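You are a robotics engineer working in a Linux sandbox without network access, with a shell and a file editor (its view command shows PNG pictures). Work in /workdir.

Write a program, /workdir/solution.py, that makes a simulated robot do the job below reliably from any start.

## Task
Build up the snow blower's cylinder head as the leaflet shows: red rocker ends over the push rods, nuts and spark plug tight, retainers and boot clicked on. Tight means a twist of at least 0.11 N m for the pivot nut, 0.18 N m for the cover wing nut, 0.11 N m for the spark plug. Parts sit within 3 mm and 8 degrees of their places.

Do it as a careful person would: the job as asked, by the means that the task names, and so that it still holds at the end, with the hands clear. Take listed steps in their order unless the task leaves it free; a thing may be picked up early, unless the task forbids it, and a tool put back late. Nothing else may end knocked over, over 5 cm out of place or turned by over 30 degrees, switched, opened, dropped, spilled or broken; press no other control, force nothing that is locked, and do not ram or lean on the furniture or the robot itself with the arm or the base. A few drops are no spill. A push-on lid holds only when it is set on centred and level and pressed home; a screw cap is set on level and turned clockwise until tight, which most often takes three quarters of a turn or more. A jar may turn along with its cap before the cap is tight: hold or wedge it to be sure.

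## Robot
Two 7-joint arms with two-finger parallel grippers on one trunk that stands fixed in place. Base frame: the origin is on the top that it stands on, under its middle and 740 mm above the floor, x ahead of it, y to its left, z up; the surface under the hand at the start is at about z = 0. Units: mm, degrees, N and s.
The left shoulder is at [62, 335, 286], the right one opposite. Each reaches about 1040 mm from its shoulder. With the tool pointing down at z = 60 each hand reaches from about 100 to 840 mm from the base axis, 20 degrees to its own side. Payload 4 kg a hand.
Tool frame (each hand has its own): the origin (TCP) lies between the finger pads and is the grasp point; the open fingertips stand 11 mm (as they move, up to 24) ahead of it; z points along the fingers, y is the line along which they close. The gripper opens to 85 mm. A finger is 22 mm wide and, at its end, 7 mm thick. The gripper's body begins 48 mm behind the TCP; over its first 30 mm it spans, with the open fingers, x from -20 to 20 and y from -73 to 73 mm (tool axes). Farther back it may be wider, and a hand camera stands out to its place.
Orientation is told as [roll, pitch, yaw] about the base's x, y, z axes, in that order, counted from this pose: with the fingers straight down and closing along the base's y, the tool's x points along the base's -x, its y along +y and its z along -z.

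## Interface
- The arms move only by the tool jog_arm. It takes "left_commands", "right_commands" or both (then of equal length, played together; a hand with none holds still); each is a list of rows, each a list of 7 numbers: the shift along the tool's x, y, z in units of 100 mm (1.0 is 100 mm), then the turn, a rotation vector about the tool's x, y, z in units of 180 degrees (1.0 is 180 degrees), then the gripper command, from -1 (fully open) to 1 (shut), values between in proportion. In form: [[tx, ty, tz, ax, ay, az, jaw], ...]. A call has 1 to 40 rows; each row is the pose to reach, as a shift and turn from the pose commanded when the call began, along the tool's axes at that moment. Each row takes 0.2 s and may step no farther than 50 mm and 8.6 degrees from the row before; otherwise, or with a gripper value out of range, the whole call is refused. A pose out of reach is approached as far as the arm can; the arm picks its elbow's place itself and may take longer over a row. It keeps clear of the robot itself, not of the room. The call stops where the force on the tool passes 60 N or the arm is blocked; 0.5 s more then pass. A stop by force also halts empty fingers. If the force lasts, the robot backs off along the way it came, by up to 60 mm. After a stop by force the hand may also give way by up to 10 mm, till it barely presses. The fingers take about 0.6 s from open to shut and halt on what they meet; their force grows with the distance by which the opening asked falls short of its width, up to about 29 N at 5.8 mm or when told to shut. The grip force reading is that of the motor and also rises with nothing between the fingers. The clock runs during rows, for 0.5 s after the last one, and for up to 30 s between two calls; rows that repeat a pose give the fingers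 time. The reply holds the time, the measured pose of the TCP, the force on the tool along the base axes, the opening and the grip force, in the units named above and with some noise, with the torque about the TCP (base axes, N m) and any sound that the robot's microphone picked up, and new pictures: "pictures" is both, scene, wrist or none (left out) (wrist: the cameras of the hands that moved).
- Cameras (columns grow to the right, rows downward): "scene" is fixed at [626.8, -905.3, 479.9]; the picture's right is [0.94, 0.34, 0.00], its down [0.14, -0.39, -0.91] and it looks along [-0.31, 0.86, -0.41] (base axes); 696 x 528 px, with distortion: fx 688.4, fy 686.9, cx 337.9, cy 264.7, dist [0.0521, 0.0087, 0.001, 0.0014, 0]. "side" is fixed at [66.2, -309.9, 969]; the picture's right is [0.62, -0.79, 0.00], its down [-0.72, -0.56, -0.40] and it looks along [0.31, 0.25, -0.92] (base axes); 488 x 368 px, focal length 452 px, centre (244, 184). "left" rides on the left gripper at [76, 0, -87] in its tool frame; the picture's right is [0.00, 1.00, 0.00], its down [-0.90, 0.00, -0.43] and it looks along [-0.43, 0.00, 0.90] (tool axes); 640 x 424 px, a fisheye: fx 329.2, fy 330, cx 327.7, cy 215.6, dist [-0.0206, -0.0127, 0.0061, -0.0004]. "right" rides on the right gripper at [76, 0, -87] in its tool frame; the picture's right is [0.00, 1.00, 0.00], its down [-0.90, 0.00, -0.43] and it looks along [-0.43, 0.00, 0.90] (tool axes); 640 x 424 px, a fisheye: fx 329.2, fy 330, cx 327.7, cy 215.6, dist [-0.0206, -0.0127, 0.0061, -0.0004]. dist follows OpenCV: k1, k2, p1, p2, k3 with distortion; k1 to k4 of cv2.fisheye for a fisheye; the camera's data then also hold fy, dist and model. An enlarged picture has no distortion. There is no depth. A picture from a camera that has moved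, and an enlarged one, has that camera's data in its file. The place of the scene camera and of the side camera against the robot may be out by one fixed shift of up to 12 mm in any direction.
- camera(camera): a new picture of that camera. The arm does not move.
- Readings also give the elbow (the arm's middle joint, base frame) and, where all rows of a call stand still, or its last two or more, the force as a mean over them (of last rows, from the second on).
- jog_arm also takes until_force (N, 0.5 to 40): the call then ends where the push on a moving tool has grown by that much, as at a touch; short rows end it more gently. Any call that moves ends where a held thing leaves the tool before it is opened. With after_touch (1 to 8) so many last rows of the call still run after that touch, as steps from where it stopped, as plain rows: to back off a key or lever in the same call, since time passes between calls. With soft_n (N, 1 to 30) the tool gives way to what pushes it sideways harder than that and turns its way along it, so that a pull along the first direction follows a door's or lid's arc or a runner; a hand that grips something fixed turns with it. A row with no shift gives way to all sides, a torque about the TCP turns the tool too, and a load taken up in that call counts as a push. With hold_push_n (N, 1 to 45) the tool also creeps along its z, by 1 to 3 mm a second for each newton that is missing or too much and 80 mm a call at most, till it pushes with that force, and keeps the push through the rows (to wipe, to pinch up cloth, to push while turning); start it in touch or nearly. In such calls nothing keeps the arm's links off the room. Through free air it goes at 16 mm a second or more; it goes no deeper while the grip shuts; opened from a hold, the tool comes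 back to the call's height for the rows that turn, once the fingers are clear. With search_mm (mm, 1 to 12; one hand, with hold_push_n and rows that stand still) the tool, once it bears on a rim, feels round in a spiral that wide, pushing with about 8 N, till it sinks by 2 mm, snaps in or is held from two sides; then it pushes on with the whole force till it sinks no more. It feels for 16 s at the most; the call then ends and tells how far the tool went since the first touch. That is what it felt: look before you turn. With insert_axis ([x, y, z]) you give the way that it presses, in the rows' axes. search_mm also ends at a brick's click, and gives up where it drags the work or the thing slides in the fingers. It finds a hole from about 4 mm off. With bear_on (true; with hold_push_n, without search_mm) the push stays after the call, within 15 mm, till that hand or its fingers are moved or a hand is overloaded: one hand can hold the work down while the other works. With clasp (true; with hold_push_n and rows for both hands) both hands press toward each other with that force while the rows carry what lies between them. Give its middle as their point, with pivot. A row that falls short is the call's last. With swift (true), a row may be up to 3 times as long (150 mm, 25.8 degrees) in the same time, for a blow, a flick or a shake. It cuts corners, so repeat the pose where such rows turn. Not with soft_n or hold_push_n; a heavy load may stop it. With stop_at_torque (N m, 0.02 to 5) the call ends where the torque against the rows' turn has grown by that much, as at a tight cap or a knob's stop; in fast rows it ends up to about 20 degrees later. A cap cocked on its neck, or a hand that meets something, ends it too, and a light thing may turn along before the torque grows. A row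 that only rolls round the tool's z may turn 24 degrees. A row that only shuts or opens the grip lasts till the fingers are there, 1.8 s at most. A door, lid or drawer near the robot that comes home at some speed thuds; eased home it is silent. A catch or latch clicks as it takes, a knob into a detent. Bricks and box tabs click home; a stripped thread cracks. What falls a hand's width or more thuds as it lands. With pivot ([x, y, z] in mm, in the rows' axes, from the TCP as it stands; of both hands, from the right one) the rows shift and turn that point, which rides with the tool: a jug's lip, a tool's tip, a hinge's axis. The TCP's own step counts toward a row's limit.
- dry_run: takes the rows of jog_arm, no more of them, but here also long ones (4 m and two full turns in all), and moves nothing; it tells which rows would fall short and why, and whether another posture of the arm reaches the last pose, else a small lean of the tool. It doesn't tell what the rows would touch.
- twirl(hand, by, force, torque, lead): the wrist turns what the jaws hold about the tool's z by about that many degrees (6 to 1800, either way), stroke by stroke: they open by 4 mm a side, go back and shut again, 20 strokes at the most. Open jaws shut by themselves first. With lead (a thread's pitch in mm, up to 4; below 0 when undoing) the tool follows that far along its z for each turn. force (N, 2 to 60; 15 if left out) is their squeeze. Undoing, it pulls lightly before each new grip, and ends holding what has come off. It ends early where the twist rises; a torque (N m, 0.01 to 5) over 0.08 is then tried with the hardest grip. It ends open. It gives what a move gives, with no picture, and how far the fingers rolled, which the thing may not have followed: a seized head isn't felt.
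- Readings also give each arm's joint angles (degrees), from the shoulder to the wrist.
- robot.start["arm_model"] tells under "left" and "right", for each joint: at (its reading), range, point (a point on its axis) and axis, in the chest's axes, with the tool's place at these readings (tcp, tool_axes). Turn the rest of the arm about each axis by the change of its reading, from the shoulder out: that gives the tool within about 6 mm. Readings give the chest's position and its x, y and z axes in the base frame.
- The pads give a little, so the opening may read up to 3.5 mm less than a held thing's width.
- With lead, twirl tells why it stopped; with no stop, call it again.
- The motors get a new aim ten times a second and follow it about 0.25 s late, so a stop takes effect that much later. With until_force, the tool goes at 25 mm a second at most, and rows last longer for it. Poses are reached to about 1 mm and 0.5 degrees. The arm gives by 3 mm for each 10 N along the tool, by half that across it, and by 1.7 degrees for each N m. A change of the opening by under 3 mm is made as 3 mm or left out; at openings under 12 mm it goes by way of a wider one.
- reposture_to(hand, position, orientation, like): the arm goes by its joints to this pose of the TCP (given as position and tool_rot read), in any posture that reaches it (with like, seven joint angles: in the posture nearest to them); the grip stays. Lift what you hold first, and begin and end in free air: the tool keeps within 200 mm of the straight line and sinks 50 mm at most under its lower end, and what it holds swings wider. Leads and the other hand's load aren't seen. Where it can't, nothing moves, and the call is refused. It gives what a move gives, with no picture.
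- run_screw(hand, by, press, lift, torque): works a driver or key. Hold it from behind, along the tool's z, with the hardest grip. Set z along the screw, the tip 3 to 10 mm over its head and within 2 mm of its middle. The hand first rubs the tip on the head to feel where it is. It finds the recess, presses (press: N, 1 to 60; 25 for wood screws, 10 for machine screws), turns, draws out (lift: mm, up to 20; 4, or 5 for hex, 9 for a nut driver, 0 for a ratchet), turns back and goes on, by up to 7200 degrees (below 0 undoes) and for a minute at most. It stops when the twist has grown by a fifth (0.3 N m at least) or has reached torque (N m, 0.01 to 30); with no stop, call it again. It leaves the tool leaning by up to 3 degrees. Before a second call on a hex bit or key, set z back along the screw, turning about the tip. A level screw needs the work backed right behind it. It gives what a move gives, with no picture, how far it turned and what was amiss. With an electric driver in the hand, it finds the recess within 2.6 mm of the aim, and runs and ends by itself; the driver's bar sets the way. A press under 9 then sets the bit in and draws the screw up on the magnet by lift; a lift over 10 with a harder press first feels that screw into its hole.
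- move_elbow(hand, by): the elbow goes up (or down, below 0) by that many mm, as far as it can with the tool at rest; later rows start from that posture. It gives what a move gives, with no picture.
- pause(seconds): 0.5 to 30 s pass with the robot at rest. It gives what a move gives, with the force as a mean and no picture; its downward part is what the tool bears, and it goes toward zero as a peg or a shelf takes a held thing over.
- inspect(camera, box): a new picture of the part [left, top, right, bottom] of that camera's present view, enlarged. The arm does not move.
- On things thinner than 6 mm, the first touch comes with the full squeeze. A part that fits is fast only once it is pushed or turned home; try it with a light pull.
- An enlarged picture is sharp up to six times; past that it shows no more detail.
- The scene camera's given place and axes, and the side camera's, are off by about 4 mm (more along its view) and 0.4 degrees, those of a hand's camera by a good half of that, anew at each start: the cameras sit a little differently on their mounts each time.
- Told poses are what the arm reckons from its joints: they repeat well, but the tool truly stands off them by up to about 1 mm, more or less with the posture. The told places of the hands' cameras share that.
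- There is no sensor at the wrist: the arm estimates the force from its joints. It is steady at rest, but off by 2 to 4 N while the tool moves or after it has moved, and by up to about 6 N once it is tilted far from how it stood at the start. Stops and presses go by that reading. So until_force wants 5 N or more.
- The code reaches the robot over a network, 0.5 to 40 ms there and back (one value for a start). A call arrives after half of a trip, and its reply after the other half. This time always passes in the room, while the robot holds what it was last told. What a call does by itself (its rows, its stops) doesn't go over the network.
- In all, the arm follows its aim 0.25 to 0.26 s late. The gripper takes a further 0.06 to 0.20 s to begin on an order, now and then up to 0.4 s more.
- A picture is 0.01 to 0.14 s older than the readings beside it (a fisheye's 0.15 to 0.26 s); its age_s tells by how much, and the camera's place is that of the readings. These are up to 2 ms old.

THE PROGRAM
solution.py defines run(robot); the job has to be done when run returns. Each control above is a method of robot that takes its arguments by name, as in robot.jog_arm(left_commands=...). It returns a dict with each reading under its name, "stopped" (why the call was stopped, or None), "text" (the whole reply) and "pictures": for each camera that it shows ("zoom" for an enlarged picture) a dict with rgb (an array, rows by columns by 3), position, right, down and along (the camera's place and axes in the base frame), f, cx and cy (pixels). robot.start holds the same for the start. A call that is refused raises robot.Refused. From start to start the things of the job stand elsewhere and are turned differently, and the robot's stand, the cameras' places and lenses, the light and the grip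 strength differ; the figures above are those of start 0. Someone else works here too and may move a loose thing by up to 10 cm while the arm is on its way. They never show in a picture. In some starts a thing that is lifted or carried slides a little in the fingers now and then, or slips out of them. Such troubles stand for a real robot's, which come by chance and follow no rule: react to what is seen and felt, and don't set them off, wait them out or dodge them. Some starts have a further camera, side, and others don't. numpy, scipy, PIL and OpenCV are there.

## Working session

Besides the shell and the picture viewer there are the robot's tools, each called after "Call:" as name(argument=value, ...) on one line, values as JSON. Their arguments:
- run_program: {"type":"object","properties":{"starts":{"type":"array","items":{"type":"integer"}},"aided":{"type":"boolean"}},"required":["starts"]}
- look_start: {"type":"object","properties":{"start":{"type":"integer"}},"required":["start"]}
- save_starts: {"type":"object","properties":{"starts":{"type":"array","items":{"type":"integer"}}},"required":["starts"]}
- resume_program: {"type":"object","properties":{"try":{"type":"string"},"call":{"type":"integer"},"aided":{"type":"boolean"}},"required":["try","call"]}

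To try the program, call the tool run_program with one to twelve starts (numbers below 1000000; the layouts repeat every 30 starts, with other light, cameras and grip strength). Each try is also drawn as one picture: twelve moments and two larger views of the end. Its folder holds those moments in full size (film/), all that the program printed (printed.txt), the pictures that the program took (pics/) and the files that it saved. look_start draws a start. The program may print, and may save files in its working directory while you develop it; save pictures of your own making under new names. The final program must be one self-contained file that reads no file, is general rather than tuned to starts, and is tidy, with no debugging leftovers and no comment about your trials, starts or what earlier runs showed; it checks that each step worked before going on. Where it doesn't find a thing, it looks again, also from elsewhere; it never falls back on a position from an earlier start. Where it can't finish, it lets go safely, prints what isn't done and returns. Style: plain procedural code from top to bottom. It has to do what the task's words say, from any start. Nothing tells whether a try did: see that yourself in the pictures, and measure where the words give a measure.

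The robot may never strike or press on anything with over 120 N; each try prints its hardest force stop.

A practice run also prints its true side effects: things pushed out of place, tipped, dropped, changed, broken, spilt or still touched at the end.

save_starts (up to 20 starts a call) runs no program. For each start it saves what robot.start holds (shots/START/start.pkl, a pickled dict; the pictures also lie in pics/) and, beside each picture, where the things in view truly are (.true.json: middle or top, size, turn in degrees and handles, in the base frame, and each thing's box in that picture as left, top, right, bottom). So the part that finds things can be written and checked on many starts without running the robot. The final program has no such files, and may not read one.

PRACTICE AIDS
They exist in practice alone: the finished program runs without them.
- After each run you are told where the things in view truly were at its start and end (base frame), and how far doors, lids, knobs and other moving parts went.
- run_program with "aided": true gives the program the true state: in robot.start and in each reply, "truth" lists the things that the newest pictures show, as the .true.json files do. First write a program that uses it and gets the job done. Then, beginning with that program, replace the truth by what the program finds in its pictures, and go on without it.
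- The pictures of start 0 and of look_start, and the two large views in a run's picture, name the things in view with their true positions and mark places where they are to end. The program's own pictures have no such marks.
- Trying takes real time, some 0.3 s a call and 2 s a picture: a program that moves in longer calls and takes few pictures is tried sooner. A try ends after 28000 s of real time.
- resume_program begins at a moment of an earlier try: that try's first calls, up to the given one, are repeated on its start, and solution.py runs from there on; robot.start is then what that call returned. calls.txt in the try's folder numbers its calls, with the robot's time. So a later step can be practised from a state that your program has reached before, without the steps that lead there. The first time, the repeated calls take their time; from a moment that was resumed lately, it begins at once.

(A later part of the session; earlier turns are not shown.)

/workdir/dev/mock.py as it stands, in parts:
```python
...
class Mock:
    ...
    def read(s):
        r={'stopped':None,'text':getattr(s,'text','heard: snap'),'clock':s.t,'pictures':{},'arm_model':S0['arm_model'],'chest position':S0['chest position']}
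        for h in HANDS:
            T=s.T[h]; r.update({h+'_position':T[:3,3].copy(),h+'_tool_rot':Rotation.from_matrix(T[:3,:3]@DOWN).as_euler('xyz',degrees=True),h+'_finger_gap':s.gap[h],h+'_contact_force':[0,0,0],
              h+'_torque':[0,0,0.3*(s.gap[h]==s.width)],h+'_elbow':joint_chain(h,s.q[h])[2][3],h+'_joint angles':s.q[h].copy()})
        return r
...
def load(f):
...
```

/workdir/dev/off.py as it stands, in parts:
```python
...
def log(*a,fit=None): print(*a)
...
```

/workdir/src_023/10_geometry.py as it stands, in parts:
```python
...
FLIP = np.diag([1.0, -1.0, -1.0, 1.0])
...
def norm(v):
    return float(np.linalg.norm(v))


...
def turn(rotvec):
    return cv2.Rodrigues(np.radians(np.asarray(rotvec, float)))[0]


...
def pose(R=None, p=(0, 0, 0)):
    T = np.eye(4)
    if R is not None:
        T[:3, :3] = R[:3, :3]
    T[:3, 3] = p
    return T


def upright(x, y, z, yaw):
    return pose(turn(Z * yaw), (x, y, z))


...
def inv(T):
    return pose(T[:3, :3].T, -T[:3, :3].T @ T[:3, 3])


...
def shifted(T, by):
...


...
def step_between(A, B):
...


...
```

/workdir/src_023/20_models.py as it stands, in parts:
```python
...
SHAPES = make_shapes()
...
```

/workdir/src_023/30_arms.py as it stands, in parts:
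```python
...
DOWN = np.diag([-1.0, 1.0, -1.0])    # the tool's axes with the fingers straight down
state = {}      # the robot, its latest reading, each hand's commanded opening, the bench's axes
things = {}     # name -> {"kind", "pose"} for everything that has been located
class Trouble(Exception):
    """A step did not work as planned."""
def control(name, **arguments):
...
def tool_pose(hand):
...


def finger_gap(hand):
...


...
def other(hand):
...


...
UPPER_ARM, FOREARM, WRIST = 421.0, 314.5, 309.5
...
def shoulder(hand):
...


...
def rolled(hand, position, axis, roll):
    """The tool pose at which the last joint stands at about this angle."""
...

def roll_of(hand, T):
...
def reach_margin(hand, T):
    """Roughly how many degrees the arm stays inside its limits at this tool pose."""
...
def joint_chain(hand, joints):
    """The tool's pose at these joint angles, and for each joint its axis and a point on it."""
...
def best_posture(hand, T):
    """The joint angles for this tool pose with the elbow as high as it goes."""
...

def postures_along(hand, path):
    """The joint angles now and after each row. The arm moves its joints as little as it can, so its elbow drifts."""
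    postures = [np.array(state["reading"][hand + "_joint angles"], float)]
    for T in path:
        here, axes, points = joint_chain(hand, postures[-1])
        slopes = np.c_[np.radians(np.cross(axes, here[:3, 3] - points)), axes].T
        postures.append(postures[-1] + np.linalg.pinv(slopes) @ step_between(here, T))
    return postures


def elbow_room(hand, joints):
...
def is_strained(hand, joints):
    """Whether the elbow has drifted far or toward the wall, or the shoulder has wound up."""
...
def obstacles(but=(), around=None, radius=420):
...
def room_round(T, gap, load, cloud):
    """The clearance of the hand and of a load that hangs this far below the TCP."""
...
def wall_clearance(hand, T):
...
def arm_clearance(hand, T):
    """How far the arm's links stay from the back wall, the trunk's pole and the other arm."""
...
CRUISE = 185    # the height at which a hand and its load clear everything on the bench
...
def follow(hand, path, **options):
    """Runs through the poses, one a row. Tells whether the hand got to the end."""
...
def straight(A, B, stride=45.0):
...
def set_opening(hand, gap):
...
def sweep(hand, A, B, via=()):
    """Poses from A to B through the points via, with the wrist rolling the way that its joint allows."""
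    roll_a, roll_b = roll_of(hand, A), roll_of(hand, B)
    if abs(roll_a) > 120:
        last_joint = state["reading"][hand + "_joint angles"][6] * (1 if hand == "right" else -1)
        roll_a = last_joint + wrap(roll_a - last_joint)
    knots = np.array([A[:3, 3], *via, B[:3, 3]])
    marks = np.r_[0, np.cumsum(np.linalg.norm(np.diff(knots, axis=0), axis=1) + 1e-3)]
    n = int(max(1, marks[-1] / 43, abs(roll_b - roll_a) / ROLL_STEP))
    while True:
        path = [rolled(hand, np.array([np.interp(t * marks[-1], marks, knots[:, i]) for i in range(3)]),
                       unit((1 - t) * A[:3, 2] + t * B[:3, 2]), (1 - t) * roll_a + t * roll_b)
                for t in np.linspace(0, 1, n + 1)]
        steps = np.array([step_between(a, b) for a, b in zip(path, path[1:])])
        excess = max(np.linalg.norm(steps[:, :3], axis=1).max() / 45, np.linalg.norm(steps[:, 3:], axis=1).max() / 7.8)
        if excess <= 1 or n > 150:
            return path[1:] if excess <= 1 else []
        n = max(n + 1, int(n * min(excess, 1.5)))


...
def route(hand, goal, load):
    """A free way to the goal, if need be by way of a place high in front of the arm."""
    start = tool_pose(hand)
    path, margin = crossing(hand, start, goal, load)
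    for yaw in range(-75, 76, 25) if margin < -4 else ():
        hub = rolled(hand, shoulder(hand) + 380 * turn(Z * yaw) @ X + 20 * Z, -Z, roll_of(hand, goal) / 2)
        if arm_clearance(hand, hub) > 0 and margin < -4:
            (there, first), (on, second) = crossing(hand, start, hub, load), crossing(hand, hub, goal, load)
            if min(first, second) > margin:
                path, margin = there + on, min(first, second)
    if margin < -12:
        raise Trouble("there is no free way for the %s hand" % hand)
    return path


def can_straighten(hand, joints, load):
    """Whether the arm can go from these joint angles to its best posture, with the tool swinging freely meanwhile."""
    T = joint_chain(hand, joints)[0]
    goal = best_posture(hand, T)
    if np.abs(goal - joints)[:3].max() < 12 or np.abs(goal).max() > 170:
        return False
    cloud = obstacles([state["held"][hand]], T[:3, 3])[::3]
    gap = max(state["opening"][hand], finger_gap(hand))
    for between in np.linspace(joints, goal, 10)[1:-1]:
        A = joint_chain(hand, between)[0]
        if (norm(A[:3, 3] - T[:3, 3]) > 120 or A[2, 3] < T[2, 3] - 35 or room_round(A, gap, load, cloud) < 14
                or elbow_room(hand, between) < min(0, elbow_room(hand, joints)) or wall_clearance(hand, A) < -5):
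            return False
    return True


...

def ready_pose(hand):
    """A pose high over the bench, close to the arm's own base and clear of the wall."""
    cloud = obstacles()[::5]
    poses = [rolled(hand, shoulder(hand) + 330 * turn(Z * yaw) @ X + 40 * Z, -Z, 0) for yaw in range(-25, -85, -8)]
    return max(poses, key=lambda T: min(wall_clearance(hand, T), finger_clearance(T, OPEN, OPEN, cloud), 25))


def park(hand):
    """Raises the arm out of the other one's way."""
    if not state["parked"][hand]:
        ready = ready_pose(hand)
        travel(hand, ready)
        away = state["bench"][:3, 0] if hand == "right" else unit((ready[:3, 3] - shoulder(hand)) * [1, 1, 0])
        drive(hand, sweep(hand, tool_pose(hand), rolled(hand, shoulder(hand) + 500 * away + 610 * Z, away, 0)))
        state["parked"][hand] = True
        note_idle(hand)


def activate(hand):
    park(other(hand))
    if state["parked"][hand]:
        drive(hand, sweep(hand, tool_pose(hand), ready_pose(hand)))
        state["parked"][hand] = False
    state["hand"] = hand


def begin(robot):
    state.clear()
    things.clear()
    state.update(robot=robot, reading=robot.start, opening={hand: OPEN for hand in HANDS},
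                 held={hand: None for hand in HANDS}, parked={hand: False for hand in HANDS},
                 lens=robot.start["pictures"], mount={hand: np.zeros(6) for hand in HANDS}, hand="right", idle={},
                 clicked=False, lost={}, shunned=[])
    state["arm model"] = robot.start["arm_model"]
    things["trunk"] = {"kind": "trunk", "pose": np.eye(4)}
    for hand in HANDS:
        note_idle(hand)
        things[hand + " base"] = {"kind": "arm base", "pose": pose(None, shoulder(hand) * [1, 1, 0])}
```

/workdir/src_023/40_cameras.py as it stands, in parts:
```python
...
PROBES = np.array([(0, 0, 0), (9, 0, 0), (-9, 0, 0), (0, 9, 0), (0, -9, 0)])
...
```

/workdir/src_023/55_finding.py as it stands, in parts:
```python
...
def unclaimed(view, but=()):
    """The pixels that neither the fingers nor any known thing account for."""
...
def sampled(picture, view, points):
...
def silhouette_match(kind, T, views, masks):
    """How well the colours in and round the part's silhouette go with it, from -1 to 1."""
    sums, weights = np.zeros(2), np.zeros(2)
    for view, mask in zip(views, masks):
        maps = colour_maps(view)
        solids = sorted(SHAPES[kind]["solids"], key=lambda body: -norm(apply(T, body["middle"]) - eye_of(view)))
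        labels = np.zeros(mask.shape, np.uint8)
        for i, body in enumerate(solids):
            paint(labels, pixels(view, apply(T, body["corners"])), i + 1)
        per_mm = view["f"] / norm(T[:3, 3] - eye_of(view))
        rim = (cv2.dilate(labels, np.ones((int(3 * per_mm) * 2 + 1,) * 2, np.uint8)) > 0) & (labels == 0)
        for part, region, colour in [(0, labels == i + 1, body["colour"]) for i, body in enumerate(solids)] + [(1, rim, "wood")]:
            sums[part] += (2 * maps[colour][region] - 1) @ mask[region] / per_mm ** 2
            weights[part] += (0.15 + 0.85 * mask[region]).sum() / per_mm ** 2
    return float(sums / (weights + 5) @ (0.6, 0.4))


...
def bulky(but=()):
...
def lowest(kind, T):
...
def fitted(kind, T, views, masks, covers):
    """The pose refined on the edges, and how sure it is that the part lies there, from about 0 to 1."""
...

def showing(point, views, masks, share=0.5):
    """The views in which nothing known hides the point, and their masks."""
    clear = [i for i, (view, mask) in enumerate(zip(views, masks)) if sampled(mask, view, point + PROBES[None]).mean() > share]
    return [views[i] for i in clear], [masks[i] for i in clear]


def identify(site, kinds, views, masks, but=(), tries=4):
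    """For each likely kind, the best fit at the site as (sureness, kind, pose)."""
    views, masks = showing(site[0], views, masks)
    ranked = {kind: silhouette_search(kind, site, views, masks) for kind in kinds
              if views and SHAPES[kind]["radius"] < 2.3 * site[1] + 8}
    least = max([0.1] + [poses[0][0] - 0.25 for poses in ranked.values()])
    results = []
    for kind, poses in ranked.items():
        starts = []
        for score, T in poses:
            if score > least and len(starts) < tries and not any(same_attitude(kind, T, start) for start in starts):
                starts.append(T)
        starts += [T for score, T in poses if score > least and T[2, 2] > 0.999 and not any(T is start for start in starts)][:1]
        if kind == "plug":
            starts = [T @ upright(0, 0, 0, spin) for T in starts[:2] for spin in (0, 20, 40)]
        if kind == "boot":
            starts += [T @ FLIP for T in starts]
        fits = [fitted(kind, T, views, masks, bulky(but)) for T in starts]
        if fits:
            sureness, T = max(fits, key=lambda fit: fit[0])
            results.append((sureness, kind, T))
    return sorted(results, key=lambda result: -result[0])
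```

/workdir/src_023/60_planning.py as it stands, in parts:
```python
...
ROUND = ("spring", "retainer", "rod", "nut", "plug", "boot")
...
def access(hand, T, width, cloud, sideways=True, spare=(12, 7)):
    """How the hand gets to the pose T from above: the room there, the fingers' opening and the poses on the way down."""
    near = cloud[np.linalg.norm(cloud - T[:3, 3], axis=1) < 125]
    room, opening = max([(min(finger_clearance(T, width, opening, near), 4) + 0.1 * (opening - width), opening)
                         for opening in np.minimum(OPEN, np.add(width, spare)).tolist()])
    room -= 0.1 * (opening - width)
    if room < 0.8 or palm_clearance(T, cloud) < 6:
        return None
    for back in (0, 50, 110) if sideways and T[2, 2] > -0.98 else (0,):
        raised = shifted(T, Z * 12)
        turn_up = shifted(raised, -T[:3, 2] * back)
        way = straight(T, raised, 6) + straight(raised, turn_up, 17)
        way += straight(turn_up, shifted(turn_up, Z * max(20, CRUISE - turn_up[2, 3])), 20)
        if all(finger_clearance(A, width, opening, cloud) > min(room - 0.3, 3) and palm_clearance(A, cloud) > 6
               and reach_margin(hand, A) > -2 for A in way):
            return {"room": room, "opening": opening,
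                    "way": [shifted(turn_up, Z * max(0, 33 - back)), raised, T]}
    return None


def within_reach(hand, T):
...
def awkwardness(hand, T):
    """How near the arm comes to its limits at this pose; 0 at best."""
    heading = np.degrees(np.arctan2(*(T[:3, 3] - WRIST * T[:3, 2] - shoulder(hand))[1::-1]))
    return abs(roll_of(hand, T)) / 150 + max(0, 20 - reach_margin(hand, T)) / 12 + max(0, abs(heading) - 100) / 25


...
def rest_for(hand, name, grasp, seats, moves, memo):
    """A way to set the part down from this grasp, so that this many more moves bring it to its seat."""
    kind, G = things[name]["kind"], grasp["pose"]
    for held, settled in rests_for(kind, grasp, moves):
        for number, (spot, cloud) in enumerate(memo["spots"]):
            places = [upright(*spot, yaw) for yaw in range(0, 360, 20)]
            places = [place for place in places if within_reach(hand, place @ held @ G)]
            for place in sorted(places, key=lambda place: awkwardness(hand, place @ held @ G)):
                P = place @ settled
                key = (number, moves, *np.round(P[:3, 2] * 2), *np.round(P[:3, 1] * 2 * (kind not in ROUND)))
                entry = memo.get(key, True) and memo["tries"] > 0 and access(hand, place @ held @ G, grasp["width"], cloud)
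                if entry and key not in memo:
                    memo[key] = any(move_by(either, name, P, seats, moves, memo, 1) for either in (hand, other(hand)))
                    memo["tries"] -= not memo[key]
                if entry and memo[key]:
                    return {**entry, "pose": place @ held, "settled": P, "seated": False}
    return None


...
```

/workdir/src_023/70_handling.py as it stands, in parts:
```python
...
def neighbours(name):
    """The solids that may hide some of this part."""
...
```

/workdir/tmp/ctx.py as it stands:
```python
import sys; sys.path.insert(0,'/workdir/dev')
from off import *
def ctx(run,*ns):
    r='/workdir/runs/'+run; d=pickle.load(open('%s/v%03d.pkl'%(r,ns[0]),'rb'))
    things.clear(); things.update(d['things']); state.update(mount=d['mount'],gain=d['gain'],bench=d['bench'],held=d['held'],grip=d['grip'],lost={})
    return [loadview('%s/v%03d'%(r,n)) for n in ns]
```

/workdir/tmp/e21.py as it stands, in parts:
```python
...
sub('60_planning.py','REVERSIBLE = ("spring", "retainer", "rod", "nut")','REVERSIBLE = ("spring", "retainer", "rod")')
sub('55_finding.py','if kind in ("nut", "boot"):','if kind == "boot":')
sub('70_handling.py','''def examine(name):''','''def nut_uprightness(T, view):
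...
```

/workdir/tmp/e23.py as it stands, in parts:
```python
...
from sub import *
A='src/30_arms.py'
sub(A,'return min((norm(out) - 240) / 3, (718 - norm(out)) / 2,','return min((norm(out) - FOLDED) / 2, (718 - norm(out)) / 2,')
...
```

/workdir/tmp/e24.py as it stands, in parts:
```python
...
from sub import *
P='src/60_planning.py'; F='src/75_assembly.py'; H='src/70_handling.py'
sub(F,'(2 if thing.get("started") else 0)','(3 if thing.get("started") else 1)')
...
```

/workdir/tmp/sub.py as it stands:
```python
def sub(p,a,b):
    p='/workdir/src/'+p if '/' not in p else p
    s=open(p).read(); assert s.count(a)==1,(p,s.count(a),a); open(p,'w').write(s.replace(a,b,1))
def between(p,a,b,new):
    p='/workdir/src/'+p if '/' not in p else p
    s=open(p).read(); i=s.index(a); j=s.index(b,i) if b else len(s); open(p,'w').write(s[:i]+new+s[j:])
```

```bash
cd /workdir; for d in runs/01[789]_* runs/02*; do [ -f $d/log.txt ] || continue; n=$(grep -c "left the tool" $d/log.txt); t=$(grep -c "TROUBLE" $d/log.txt); if [ $n -gt 0 ]; then echo "== $d slips $n troubles $t $(tail -2 $d/printed.txt | head -1 | cut -c1-90)"; awk '/=====STEP/{s=$2" "$3} /left the tool/{match($0,/p \[[^]]*\]/); print "   ",s,substr($0,RSTART,RLENGTH); w=1} w&&/^found/{print "       ",$0; w=0}' $d/log.txt | head -8; fi; done; ls -d runs/01[789]_* runs/02* | wc -l
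```

```text
== runs/019_start0 slips 3 troubles 2 The cylinder head is built up.
    1 spring p [139.3, -80.9, 73.1]
        found spring 2 [138.79 -80.96   9.78] [ 0. -0.  1.]
    3 retainer p [298.1, -155.3, 118.2]
    10 plug p [552.1, -212.6, 200.7]
        found plug 1 [ 561.66 -171.74    8.24] [-0.55  0.82 -0.15]
== runs/019_start16 slips 5 troubles 13 Not finished: the nut does not get tight. Still to be fitted: nut, plug, cover, wing nut, 
    6 rocker p [270.1, -40.5, 238.7]
        found rocker 1 [242.52 -32.04  19.46] [ 0. -0.  1.]
    8 nut p [280.4, -209.8, 134.9]
    8 nut p [281.6, -210.8, 134.4]
    9 nut p [363.8, -86.5, 155.9]
        found nut 2 [437.96 -30.99   8.49] [-0.01 -0.14  0.99]
    9 nut p [318.3, -179.4, 134.3]
== runs/019_start17 slips 1 troubles 9 Not finished: no free way for the right hand. Still to be fitted: rocker, rocker, nut, nut
    2 retainer p [237.4, 134.9, 186.5]
        found retainer 1 [238.17 135.91  15.82] [-0.  0.  1.]
== runs/022_start38 slips 1 troubles 8 Not finished: the retainer did not click on. Still to be fitted: retainer, retainer, rod, 
    2 retainer p [288.1, -68.6, 114.2]
== runs/022_start59 slips 2 troubles 12 Not finished: no wing nut was found. Still to be fitted: wing nut, boot.
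    2 retainer p [169.9, 89.7, 84.9]
        found retainer 1 [164.8   93.65  16.24] [0. 0. 1.]
    2 retainer p [165.2, 93.4, 84.5]
        found retainer 1 [164.53  96.38  15.84] [ 0. -0.  1.]
== runs/023_start61 slips 1 troubles 9 The hand could not be drawn back: there is no free way for the right hand.
    2 retainer p [335.1, -256.8, 121.6]
== runs/023_start65 slips 1 troubles 9 Not finished: the rod is not where it was seen. Still to be fitted: rod, rocker, rocker, n
    4 rod p [374.1, -149.9, 241.0]
        found rod 1 [ 717.21 -304.55   14.8 ] [-0.65  0.76  0.  ]
== runs/023_start68 slips 1 troubles 8 The hand could not be drawn back: there is no free way for the right hand.
    2 retainer p [288.7, -65.0, 133.8]
== runs/023_start71 slips 1 troubles 10 Not finished: there is no way to grasp the rod. Still to be fitted: rod, rocker, rocker, n
    4 rod p [333.7, -87.0, 214.8]
        found rod 1 [294.24 -40.63  14.91] [-0.65  0.76 -0.  ]
== runs/023_start79 slips 3 troubles 4 The cylinder head is built up.
    6 rocker p [116.8, -30.3, 209.5]
        found rocker 1 [156.68 -43.46  16.18] [ 0.05  0.04 -1.  ]
    6 rocker p [-1.8, -158.2, 70.4]
        found rocker 1 [   6.5  -134.55    7.73] [0. 0. 1.]
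    7 rocker p [192.0, -190.8, 47.8]
        found rocker 2 [ 195.27 -196.43    6.77] [0. 0. 1.]
== runs/023_start81 slips 1 troubles 2 The cylinder head is built up.
    3 retainer p [372.8, -59.4, 112.1]
== runs/023_start88 slips 1 troubles 3 The cylinder head is built up.
    3 retainer p [300.3, -245.5, 109.9]
        found wing nut 1 [ 463.51 -392.98   20.94] [ 0. -0.  1.]
51
```

```bash
cd /workdir/tmp; cat > p1.py <<'EOF'
from sub import *
F='30_arms.py'
sub(F,'''def postures_along(hand, path):
    """The joint angles now and after each row. The arm moves its joints as little as it can, so its elbow drifts."""
    postures = [np.array(state["reading"][hand + "_joint angles"], float)]
''','''def posture(hand):
    return np.array(state["reading"][hand + "_joint angles"], float)


def postures_along(hand, path, start):
    """The joint angles at the start and after each row. The arm moves its joints as little as it can, so its elbow drifts."""
    postures = [start]
''')
sub(F,'''        last_joint = state["reading"][hand + "_joint angles"][6] * (1 if hand == "right" else -1)
''','''        last_joint = posture(hand)[6] * (1 if hand == "right" else -1)
''')
sub(F,'''    """A free way to the goal, if need be by way of a place high in front of the arm."""''','''    """A free way to the goal, if need be by way of a place high in front of the arm. Empty if there is none."""''')
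sub(F,'''    if margin < -12:
        raise Trouble("there is no free way for the %s hand" % hand)
    return path
''','''    return path + [goal] if margin >= -12 else []
''')
between(F,'def can_straighten','def ready_pose','''def posture_is_free(hand, joints, load, cloud):
    T = joint_chain(hand, joints)[0]
    return (room_round(T, max(state["opening"][hand], finger_gap(hand)), load, cloud) > 14 and wall_clearance(hand, T) > -5
            and elbow_room(hand, joints) > min(0, elbow_room(hand, posture(hand))))


def can_straighten(hand, joints, load):
    """Whether the arm can go from these joint angles to its best posture, with the tool swinging freely meanwhile."""
    T = joint_chain(hand, joints)[0]
    goal = best_posture(hand, T)
    if np.abs(goal - joints)[:3].max() < 12 or np.abs(goal).max() > 160:
        return False
    cloud = obstacles([state["held"][hand]], T[:3, 3])[::3]
    for between in np.linspace(joints, goal, 10)[1:-1]:
        off = (joint_chain(hand, between)[0] - T)[:3, 3]
        if norm(off) > 120 or off[2] < -35 or not posture_is_free(hand, between, load, cloud):
            return False
    return True


def reposture(hand, T, joints):
    log("reposture", hand, posture(hand).round(), joints.round())
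    reply = control("reposture_to", hand=hand, position=T[:3, 3].tolist(), like=np.clip(joints, -174, 174).tolist(),
                    orientation=Rotation.from_matrix(T[:3, :3] @ DOWN).as_euler("xyz", degrees=True).tolist())
    if reply["stopped"]:
        raise Trouble("the %s hand was stopped on its way" % hand)


def arrive(hand, path):
    """Follows the path through free air. Tells whether the arm's joints allowed that."""
    there = follow(hand, path + path[-1:])
    if not there and state["reading"]["stopped"]:
        raise Trouble("the %s hand was stopped on its way" % hand)
    return there


def drive(hand, path, load):
    """Follows a long path, with halts to straighten the arm before it gets strained. Tells whether it got to the end."""
    for _ in range(4):
        postures = postures_along(hand, path, posture(hand))
        first = next((row for row, joints in enumerate(postures) if is_strained(hand, joints)), None)
        rows = [] if first is None else [*range(first - 1, -1, -1), *range(first, len(postures))]
        halt = next((row for row in rows if can_straighten(hand, postures[row], load)), None)
        if halt is None:
            break
        if not arrive(hand, path[:halt]):
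            return False
        path = path[halt:]
        try:
            reposture(hand, tool_pose(hand), best_posture(hand, tool_pose(hand)))
        except state["robot"].Refused:
            control("move_elbow", hand=hand, by=300)
    return np.abs(postures_along(hand, path, posture(hand))).max() < 182 and arrive(hand, path)


def swing(hand, goal, load):
    """Takes the hand to the goal by its joints, high over the bench. This also undoes a wound-up wrist."""
    here, above = [shifted(T, Z * max(0, CRUISE + load + 15 - T[2, 3])) for T in (tool_pose(hand), goal)]
    arrive(hand, straight(tool_pose(hand), here))
    start, end = posture(hand), postures_along(hand, straight(goal, above), best_posture(hand, goal))[-1]
    ready, lift = best_posture(hand, ready_pose(hand)), np.array([0, -15, 0, -25, 0, 0, 0])
    cloud = obstacles([state["held"][hand]])[::3]
    log("SWING", hand, start.round(), end.round())
    for stops in ([], [start + lift, end + lift], [ready], [start + lift, ready + lift, end + lift]):
        legs = list(zip([start, *stops], [*stops, end]))
        if all(posture_is_free(hand, joints, load, cloud) and arm_clearance(hand, joint_chain(hand, joints)[0]) > -10
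               for a, b in legs for joints in np.linspace(a, b, int(np.abs(b - a).max() / 5) + 3)[1:-1]):
            for a, b in legs:
                for joints in np.linspace(a, b, int(np.abs(b - a)[:6].max() / 60) + 2)[1:]:
                    reposture(hand, above if np.allclose(joints, end) else joint_chain(hand, joints)[0], joints)
            if arrive(hand, straight(above, goal)):
                return
            break
    raise Trouble("there is no free way for the %s hand" % hand)


def go(hand, path, goal, load=0):
    if not (path and drive(hand, path, load)):
        swing(hand, goal, load)


def travel(hand, goal, load=0, opening=None):
    """Takes the hand to the goal by a free way. The fingers narrow to the opening as it sets out, or widen at the goal."""
    path = route(hand, goal, load)
    if opening is not None:
        state["opening"][hand] = min(opening, state["opening"][hand])
    go(hand, path, goal, load)
    if opening is not None and opening > state["opening"][hand]:
        set_opening(hand, opening)


''')
sub(F,'''        drive(hand, sweep(hand, tool_pose(hand), rolled(hand, shoulder(hand) + 500 * away + 610 * Z, away, 0)))
''','''        raised = rolled(hand, shoulder(hand) + 500 * away + 610 * Z, away, 0)
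        go(hand, sweep(hand, tool_pose(hand), raised), raised)
''')
sub(F,'''        drive(hand, sweep(hand, tool_pose(hand), ready_pose(hand)))
''','''        go(hand, sweep(hand, tool_pose(hand), ready_pose(hand)), ready_pose(hand))
''')
sub(F,'clicked=False, lost={}, shunned=[])','clicked=False, lost={}, shunned=[], mistaken=[])')
F='60_planning.py'
sub(F,'''    return abs(roll_of(hand, T)) / 150 + max(0, 20 - reach_margin(hand, T)) / 12 + max(0, abs(heading) - 100) / 25
''','''    return (abs(roll_of(hand, T)) / 150 + max(0, 20 - reach_margin(hand, T)) / 12
            + np.maximum(0, np.abs(best_posture(hand, T))[[0, 3, 4, 6]] - (100, 130, 100, 125)) @ (1 / 25, 1 / 12, 1 / 30, 1 / 25))
''')
sub(F,'''    heading = np.degrees(np.arctan2(*(T[:3, 3] - WRIST * T[:3, 2] - shoulder(hand))[1::-1]))
    return (abs''','''    return (abs''')
between(F,'''        for number, (spot, cloud) in enumerate(memo["spots"]):''','''    return None


def move_by''','''        places = [(number, upright(*spot, yaw)) for number, (spot, _) in enumerate(memo["spots"]) for yaw in range(0, 360, 20)]
        places = [(awkwardness(hand, place @ held @ G) + 0.2 * number, number, place) for number, place in places
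                  if within_reach(hand, place @ held @ G)]
        for _, number, place in sorted(places, key=lambda option: option[0]):
            P = place @ settled
            key = (number, moves, *np.round(P[:3, 2] * 2), *np.round(P[:3, 1] * 2 * (kind not in ROUND)))
            entry = (memo.get(key, True) and memo["tries"] > 0
                     and access(hand, place @ held @ G, grasp["width"], memo["spots"][number][1]))
            if entry and key not in memo:
                memo[key] = any(move_by(either, name, P, seats, moves, memo, 1) for either in (hand, other(hand)))
                memo["tries"] -= not memo[key]
            if entry and memo[key]:
                return {**entry, "pose": place @ held, "settled": P, "seated": False}
''')
EOF
python3 p1.py; cd ..; cat dev/off.py; grep -n "rod" runs/023_start71/log.txt | grep -v inspect | cut -c1-220 | head -40
```

```text
"""offline: the solution's code with recorded views"""
import sys,glob,pickle,os,time; sys.path.insert(0,'/workdir/tmp')
from mont import mont
for _f in sorted(glob.glob('/workdir/src/*.py')): exec(compile(open(_f).read(),_f,'exec'))
np.set_printoptions(precision=2,suppress=True,linewidth=200)
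RUNS=sorted(glob.glob('/workdir/runs/008_*'),key=lambda r:int(r.split('start')[1]))
def metas(run):
    out=[]
    for f in sorted(glob.glob(run+'/v*.pkl')):
        d=pickle.load(open(f,'rb')); d['file']=f[:-4]; out.append(d)
    return out
def reset(): state['mount']={h:np.zeros(6) for h in HANDS}
reset()
def loadview(d):
    if isinstance(d,str): d={**pickle.load(open(d+'.pkl','rb')),'file':d}
    v=make_view({**d['pic'],'rgb':cv2.imread(d['file']+'.png')[:,:,::-1].copy()},d['hand'],d['tool'],d['gap']); v['file']=d['file']; v['tag']=d['tag']; return v
def overlay(items,v,k=1,covers=(),crop=None):
    im=cv2.resize(v['rgb'][:,:,::-1],None,fx=k,fy=k,interpolation=cv2.INTER_CUBIC)
    for j,(sh,T) in enumerate(items):
        if isinstance(sh,str): sh=SHAPES[sh]
        for p in pixels(v,apply(T,sh['points'][outline(sh,T,v,covers)])): cv2.circle(im,tuple(np.round(((p+.5)*k-.5)*8).astype(int).tolist()),7,(0,255,0),-1,cv2.LINE_AA,3)
    if crop: m=im.shape[0]//2; c=int(m*crop); im=im[m-c:m+c,im.shape[1]//2-c:im.shape[1]//2+c]
    return im

KIND={'valve spring':'spring','spring retainer':'retainer','push rod':'rod','rocker arm':'rocker','pivot nut':'nut','valve cover':'cover','cover wing nut':'wing nut','spark plug':'plug','plug boot':'boot'}
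def col(v,P):
    uv=pixels(v,P).round().astype(int); ok=((uv>0)&(uv<np.array(v['rgb'].shape[1::-1])-1)).all(1); return v['smooth'][uv[ok,1],uv[ok,0]]
def setup(r):
    cal=pickle.load(open('/workdir/dev/cal.pkl','rb')); M=metas(r); th=[d for d in M if d['tag']=='calib'][0]['things']
    things.clear(); things.update({k:dict(t) for k,t in th.items() if 'tilt' not in t}); state['gain']={}
    things['head']['pose']=cal[r,'right'][1]
    g=np.array([(x,y,0) for x in np.linspace(-1,1,30) for y in np.linspace(-1,1,30)])
    for h in HANDS:
        state['mount'][h]=cal[r,h][0]
        c=np.concatenate([col(loadview(d),apply(cal[r,h][1],g*[80,55,0]+[0,0,52])) for d in M if d['hand']==h and d['tag']=='calib']); c=c[c.max(1)<240]
        state['gain'][h]=155/np.median(c,0)
    return M,{k:t for k,t in th.items() if 'tilt' in t}
def log(*a,fit=None): print(*a)
def bare():
    things.clear(); things['trunk']=dict(kind='trunk',pose=np.eye(4)); reset()
    for h in HANDS: things[h+' base']=dict(kind='arm base',pose=pose(None,shoulder(h)*[1,1,0]))
53:rod in holder 0.64
54:found rod 1 [186.5  110.03  44.89] [0. 0. 1.]
55:rod in holder 0.66
56:found rod 2 [299.71  -2.92  44.98] [ 0. -0.  1.]
274:=====STEP 4 rod t 304.5 real 655
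280:examine rod 1 0.71 (array([187.07, 109.53,  45.6 ]), array([-0.,  0.,  1.]))
281:PLAN rod 1 ('right', 1, array([-0.5 ,  0.87,  0.  ,  0.  ,  0.87,  0.5 ,  0.  ,  0.  ,  0.  ,  0.  , -1.  , 37.94]), 4.0, 4.0)
294:forget rod 1 [333.6 -86.9 214.7]
301:rod in holder 0.23
302:rod in holder 0.72
303:site [301.11 -45.9 ] 21.0 [(0.96, 'rod')]
306:found rod 1 [294.24 -40.63  14.91] [-0.65  0.76 -0.  ]
311:examine rod 1 0.57 (array([292.82, -40.19,  14.91]), array([-0.61,  0.77, -0.15]))
312:PLAN rod 1 None
317:examine rod 2 0.73 (array([300.14,  -2.64,  44.71]), array([ 0., -0.,  1.]))
318:PLAN rod 2 ('right', 1, array([-0.  ,  1.  ,  0.  ,  0.  ,  1.  ,  0.  ,  0.  ,  0.  ,  0.  ,  0.  , -1.  , 37.94]), 4.0, 4.0)
345:on seat rod 2 0.59 [-0.24  0.05 -0.73] 0.2 165
347:=====STEP 5 rod t 402.0 real 1339
353:examine rod 1 0.67 (array([292.51, -40.74,  16.44]), array([-0.6 ,  0.78, -0.16]))
354:PLAN rod 1 None
355:PUSH rod 1 None
356:TROUBLE there is no way to grasp the rod
366:examine rod 1 0.59 (array([292.5 , -40.71,  14.78]), array([-0.62,  0.79,  0.  ]))
367:PLAN rod 1 None
368:PUSH rod 1 None
369:TROUBLE there is no way to grasp the rod
376:examine rod 1 0.56 (array([292.18, -41.01,  17.54]), array([-0.61,  0.79, -0.08]))
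377:PLAN rod 1 None
378:PUSH rod 1 ('left', array([ -0.61,  -0.5 ,   0.61, 274.36,  -0.35,   0.87,   0.35, -54.66,  -0.71,   0.  ,  -0.71,  39.36]), array([297.36, -54.66,  39.36]))
393:examine rod 1 0.47 (array([306.75, -42.04,  14.81]), array([-0.59,  0.81, -0.  ]))
394:forget rod 1 [310.21 -41.01  17.54]
395:TROUBLE the rod is not where it was seen
402:rod in holder 0.13
403:rod in holder 0.19
413:rod in holder 0.19
414:rod in holder 0.46
415:found rod 1 [300.68  -3.6   44.99] [-0.02  0.    1.  ]
423:examine rod 1 0.33 (array([300.42,  -6.14,  44.96]), array([ 0., -0.,  1.]))
424:forget rod 1 [300.68  -3.6   44.99]
425:TROUBLE the rod is not where it was seen
```

```bash
cd /workdir/tmp; cat > p2.py <<'EOF'
from sub import *
F='55_finding.py'
sub(F,'''            sums[part] += (2 * maps[colour][region] - 1) @ mask[region] / per_mm ** 2
            weights[part] += (0.15 + 0.85 * mask[region]).sum() / per_mm ** 2
''','''            weight = (4 if colour == "red" else 1) / per_mm ** 2
            sums[part] += weight * (2 * maps[colour][region] - 1) @ mask[region]
            weights[part] += weight * (0.15 + 0.85 * mask[region]).sum()
''')
between(F,'def showing(','def identify(','''def look_alikes(kind, T):
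    """Other poses in which the part would look much the same."""
    if kind == "rocker":
        core = pose(None, -Z)
        return [T @ core @ pose(turn(Z * yaw) @ turn(Y * roll)) @ inv(core) for yaw in (0, 180) for roll in (0, 90, 180, 270)][1:]
    if kind == "rod" and abs(T[2, 2]) < 0.7:
        return [T @ pose(None, slide * Z) for slide in (-18, -9, -4, 4, 9, 18)]
    if kind == "plug":
        return [T @ upright(0, 0, 0, spin) for spin in (-20, 20)]
    return [T @ FLIP] if kind in ("boot", "wing nut") else []


def best_fit(kind, starts, views, masks, covers):
    """The best of the fits from these poses and from their winner's look-alikes, as (sureness, pose)."""
    best = max([fitted(kind, T, views, masks, covers) for T in starts], key=lambda fit: fit[0])
    others = [fitted(kind, T, views, masks, covers) for T in look_alikes(kind, best[1])] if best[0] > 0.4 else []
    log("alike", kind, np.round([best[0]] + [fit[0] for fit in others], 2))
    return max([best, *others], key=lambda fit: fit[0])


def showing(point, views, masks, share=0.5):
    """The views in which nothing known hides the point, and their masks."""
    clear = [i for i, (view, mask) in enumerate(zip(views, masks)) if sampled(mask, view, point + PROBES[None]).mean() > share]
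    return [views[i] for i in clear], [masks[i] for i in clear]


''')
between(F,'''        if kind == "plug":
            starts = [T @''','''    return sorted(results''','''        if starts:
            sureness, T = best_fit(kind, starts, views, masks, bulky(but))
            results.append((sureness, kind, T))
''')
EOF
python3 p2.py
cat > te.py <<'EOF'
from ctx import *
import re
kind=sys.argv[1]
for run in sys.argv[2:]:
    L=open('/workdir/runs/'+run+'/log.txt').read().split('\n')
    for i,l in enumerate(L):
        if l.startswith('examine '+kind):
            vs=[]
            for m in L[:i][::-1]:
                if 'inspect ->' in m: vs.append(int(re.search(r'v(\d+)',m).group(1)))
                elif not m.startswith(('#','straighten','SHUN')): break
                if len(vs)==2: break
            if not vs: continue
            V=ctx(run,*vs[::-1]); name=' '.join(l.split()[1:2+len(kind.split())]); d=pickle.load(open(V[0]['file']+'.pkl','rb'))
            if name not in things or 'fit' not in d or lowest(kind,things[name]['pose'])>18: continue
            M=[unclaimed(v,[name]) for v in V]; t=time.time(); AL=[]
            import off; off.log=lambda *a,**k: AL.append(a[2])
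            if kind=='rod': s,T=best_fit(kind,[things[name]['pose']],V,M,neighbours(name))
            else:
                f=identify((things[name]['pose'][:3,3],SHAPES[kind]['radius']/2+8),[kind],V,M,[name])
                if not f: print(run,vs,'none'); continue
                s,_,T=f[0]
            st=step_between(d['fit'][1],T)
            print(run[4:],vs[::-1],l.split()[2+len(kind.split())],round(s,2),'d %.1f %.0f'%(norm(st[:3]),norm(st[3:])),T[2,:3].round(1),AL[0],'%.0fs'%(time.time()-t),flush=True)
EOF
export OMP_NUM_THREADS=1; (python3 te.py rocker 023_start81 023_start79 023_start70 023_start61 023_start88 > a.txt 2>&1 &  python3 te.py rod 023_start71 023_start65 > b.txt 2>&1; python3 te.py plug 023_start86 023_start79 023_start70 >> b.txt 2>&1; python3 te.py "wing nut" 023_start83 023_start79 023_start70 023_start88 >> b.txt 2>&1; wait); cat a.txt b.txt
```

```text
start81 [104, 105] 0.85 0.87 d 0.0 0 [-0.  0.  1.] [0.87 0.52 0.61 0.43 0.5  0.37 0.56 0.44] 1s
start81 [112, 113] 0.61 0.7 d 1.5 179 [ 0.  0. -1.] [0.56 0.36 0.42 0.35 0.7  0.4  0.54 0.37] 1s
start79 [72, 73] 0.74 0.76 d 0.0 0 [-0.  0.  1.] [0.76 0.41 0.55 0.39 0.54 0.39 0.55 0.43] 1s
start79 [77, 78] 0.78 0.78 d 0.0 0 [ 0.   0.1 -1. ] [0.78 0.44 0.51 0.45 0.66 0.45 0.5  0.4 ] 1s
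start79 [81, 82] 0.76 0.75 d 0.0 0 [-1.  0. -0.] [0.75 0.43 0.39 0.37 0.52 0.36 0.4  0.43] 1s
start79 [85, 86] 0.81 0.81 d 0.0 0 [-1. -0.  0.] [0.81 0.44 0.37 0.39 0.55 0.35 0.39 0.36] 1s
start79 [89, 90] 0.81 0.82 d 0.0 0 [0. 0. 1.] [0.82 0.47 0.53 0.45 0.51 0.38 0.6  0.41] 1s
start79 [94, 95] 0.74 0.75 d 0.0 0 [-0.  0.  1.] [0.75 0.47 0.45 0.42 0.5  0.4  0.34 0.41] 1s
start79 [102, 103] 0.72 0.74 d 0.0 0 [ 0.2 -0.2  0.9] [0.74 0.39 0.49 0.38 0.38 0.29 0.5  0.33] 1s
start79 [107, 108] 0.7 0.74 d 0.0 0 [-0. -0.  1.] [0.74 0.3  0.47 0.36 0.4  0.28 0.19 0.29] 1s
start70 [68, 69] 0.8 0.81 d 0.0 0 [0. 0. 1.] [0.81 0.43 0.67 0.42 0.48 0.38 0.59 0.35] 1s
start70 [76, 77] 0.7 0.72 d 0.0 0 [ 1. -0. -0.] [0.72 0.35 0.34 0.4  0.4  0.36 0.35 0.27] 1s
start70 [80, 81] 0.8 0.81 d 0.0 0 [ 1.  0. -0.] [0.81 0.41 0.4  0.45 0.57 0.43 0.39 0.37] 1s
start70 [84, 85] 0.76 0.78 d 0.0 0 [ 0. -0.  1.] [0.78 0.46 0.49 0.37 0.48 0.32 0.41 0.37] 1s
start70 [88, 89] 0.79 0.81 d 0.0 0 [-0. -0.  1.] [0.81 0.4  0.48 0.36 0.45 0.31 0.47 0.35] 1s
start61 [83, 84] 0.85 0.87 d 0.0 0 [-0.  0.  1.] [0.87 0.48 0.65 0.41 0.52 0.4  0.61 0.45] 1s
start61 [91, 92] 0.81 0.82 d 0.0 0 [-1.  0. -0.] [0.82 0.49 0.4  0.38 0.52 0.36 0.41 0.46] 1s
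start88 [108, 109] 0.77 0.79 d 0.0 0 [ 0.1 -0.3  0.9] [0.79 0.34 0.59 0.41 0.43 0.33 0.51 0.22] 1s
start88 [112, 113] 0.76 0.77 d 0.0 0 [-0. -0.  1.] [0.77 0.43 0.5  0.37 0.46 0.34 0.53 0.38] 1s
start88 [120, 121] 0.82 0.83 d 0.0 0 [-1.  0. -0.] [0.83 0.5  0.45 0.42 0.54 0.4  0.41 0.47] 1s
start88 [124, 125] 0.7 0.73 d 0.0 0 [-1.  0. -0.] [0.73 0.36 0.32 0.29 0.41 0.26 0.35 0.33] 1s
start88 [128, 129] 0.66 0.69 d 0.0 0 [ 0. -0.  1.] [0.69 0.32 0.49 0.29 0.4  0.25 0.4  0.3 ] 1s
start71 [62, 63] 0.71 0.71 d 0.0 0 [0. 0. 1.] [0.71] 0s
start71 [67, 68] 0.57 0.75 d 16.8 3 [ 1.  -0.1 -0.2] [0.57 0.75 0.64 0.63 0.59 0.58 0.56] 0s
start71 [69, 70] 0.73 0.73 d 0.0 0 [-0.  0.  1.] [0.73] 0s
start71 [77, 78] 0.67 0.85 d 16.9 3 [ 1.  -0.2 -0.1] [0.67 0.85 0.7  0.69 0.63 0.61 0.58] 0s
start71 [79, 80] 0.59 0.75 d 16.6 2 [ 1.  -0.2  0. ] [0.59 0.75 0.75 0.62 0.56 0.52 0.46] 0s
start71 [81, 82] 0.56 0.81 d 16.2 6 [ 1.  -0.3 -0.2] [0.56 0.81 0.7  0.65 0.58 0.51 0.5 ] 0s
start71 [83, 84] 0.47 0.59 d 10.7 4 [ 1.  -0.3 -0.1] [0.47 0.51 0.59 0.57 0.49 0.5  0.45] 0s
start71 [89, 90] 0.33 0.33 d 0.0 0 [-0. -0.  1.] [0.33] 0s
start71 [93, 94] 0.67 0.79 d 10.4 0 [ 1.  -0.1  0.2] [0.67 0.59 0.55 0.58 0.67 0.79 0.71] 0s
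start71 [95, 96] 0.67 0.67 d 0.0 0 [ 1.  -0.1 -0. ] [0.67 0.52 0.59 0.66 0.6  0.58 0.52] 0s
start71 [97, 98] 0.76 0.83 d 2.9 16 [1.  0.2 0.1] [0.76 0.64 0.7  0.78 0.83 0.7  0.65] 0s
start71 [99, 100] 0.75 0.75 d 0.0 0 [1.  0.  0.2] [0.75 0.61 0.71 0.74 0.73 0.72 0.7 ] 0s
start71 [101, 102] 0.78 0.78 d 0.0 0 [ 1.  -0.1  0.2] [0.78 0.63 0.71 0.76 0.73 0.74 0.7 ] 0s
start65 [56, 57] 0.8 0.8 d 0.0 0 [-0.  0.  1.] [0.8] 0s
start65 [77, 78] 0.7 0.73 d 18.7 0 [1.  0.1 0. ] [0.7  0.58 0.65 0.7  0.7  0.72 0.73] 0s
start65 [79, 80] 0.76 0.76 d 0.0 0 [ 0. -0.  1.] [0.76] 0s
start65 [87, 88] 0.78 0.85 d 16.9 14 [0.9 0.3 0. ] [0.78 0.6  0.69 0.78 0.79 0.82 0.85] 0s
start65 [89, 90] 0.65 0.7 d 15.5 4 [ 1.   0.2 -0. ] [0.65 0.52 0.58 0.65 0.65 0.66 0.7 ] 0s
start65 [91, 92] 0.68 0.68 d 0.0 0 [ 1.   0.1 -0. ] [0.68 0.55 0.61 0.68 0.66 0.67 0.67] 0s
start65 [103, 104] 0.28 0.28 d 0.0 0 [0. 0. 1.] [0.28] 0s
start65 [115, 116] 0.3 0.3 d 0.0 0 [0. 0. 1.] [0.3] 0s
start65 [139, 140] 0.29 0.29 d 0.0 0 [ 0. -0.  1.] [0.29] 0s
start65 [149, 150] 0.34 0.34 d 0.0 0 [-0.  0.  1.] [0.34] 0s
start86 [153, 154] 0.88 0.88 d 0.0 0 [ 1.  -0.1 -0. ] [0.87 0.88 0.88] 0s
start86 [157, 158] 0.81 0.82 d 0.0 0 [ 1. -0.  0.] [0.81 0.82 0.82] 0s
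start86 [161, 162] 0.78 0.78 d 0.0 0 [ 0. -0.  1.] [0.78 0.78 0.78] 0s
start79 [151, 152] 0.85 0.85 d 0.0 0 [ 1. -0.  0.] [0.85 0.85 0.85] 0s
start79 [155, 156] 0.79 0.79 d 0.0 0 [ 0. -0.  1.] [0.79 0.79 0.79] 0s
start70 [136, 137] 0.83 0.83 d 0.0 0 [ 1.  -0.  -0.1] [0.83 0.83 0.83] 0s
start70 [140, 141] 0.8 0.8 d 0.0 60 [ 1. -0. -0.] [0.79 0.8  0.79] 0s
start70 [144, 145] 0.72 0.72 d 0.0 0 [0. 0. 1.] [0.72 0.72 0.72] 0s
start83 [158, 159] 0.78 0.78 d 0.0 0 [0.5 0.1 0.9] [0.78 0.38] 0s
start83 [162, 163] 0.86 0.86 d 0.0 0 [-0. -0.  1.] [0.86 0.48] 1s
start79 [177, 178] 0.82 0.82 d 0.0 0 [0.1 0.  1. ] [0.82 0.6 ] 1s
start79 [181, 182] 0.91 0.91 d 0.0 0 [-0.  0.  1.] [0.91 0.59] 0s
start70 [166, 167] 0.75 0.75 d 0.0 0 [ 0.8 -0.1  0.6] [0.75 0.2 ] 0s
start70 [170, 171] 0.78 0.78 d 0.0 0 [ 0. -0.  1.] [0.78 0.45] 0s
start88 [206, 207] 0.25 0.25 d 0.0 0 [ 0. -0.  1.] [0.25] 0s
start88 [210, 211] 0.91 0.91 d 0.0 0 [-0. -0.  1.] [0.91 0.45] 0s
```

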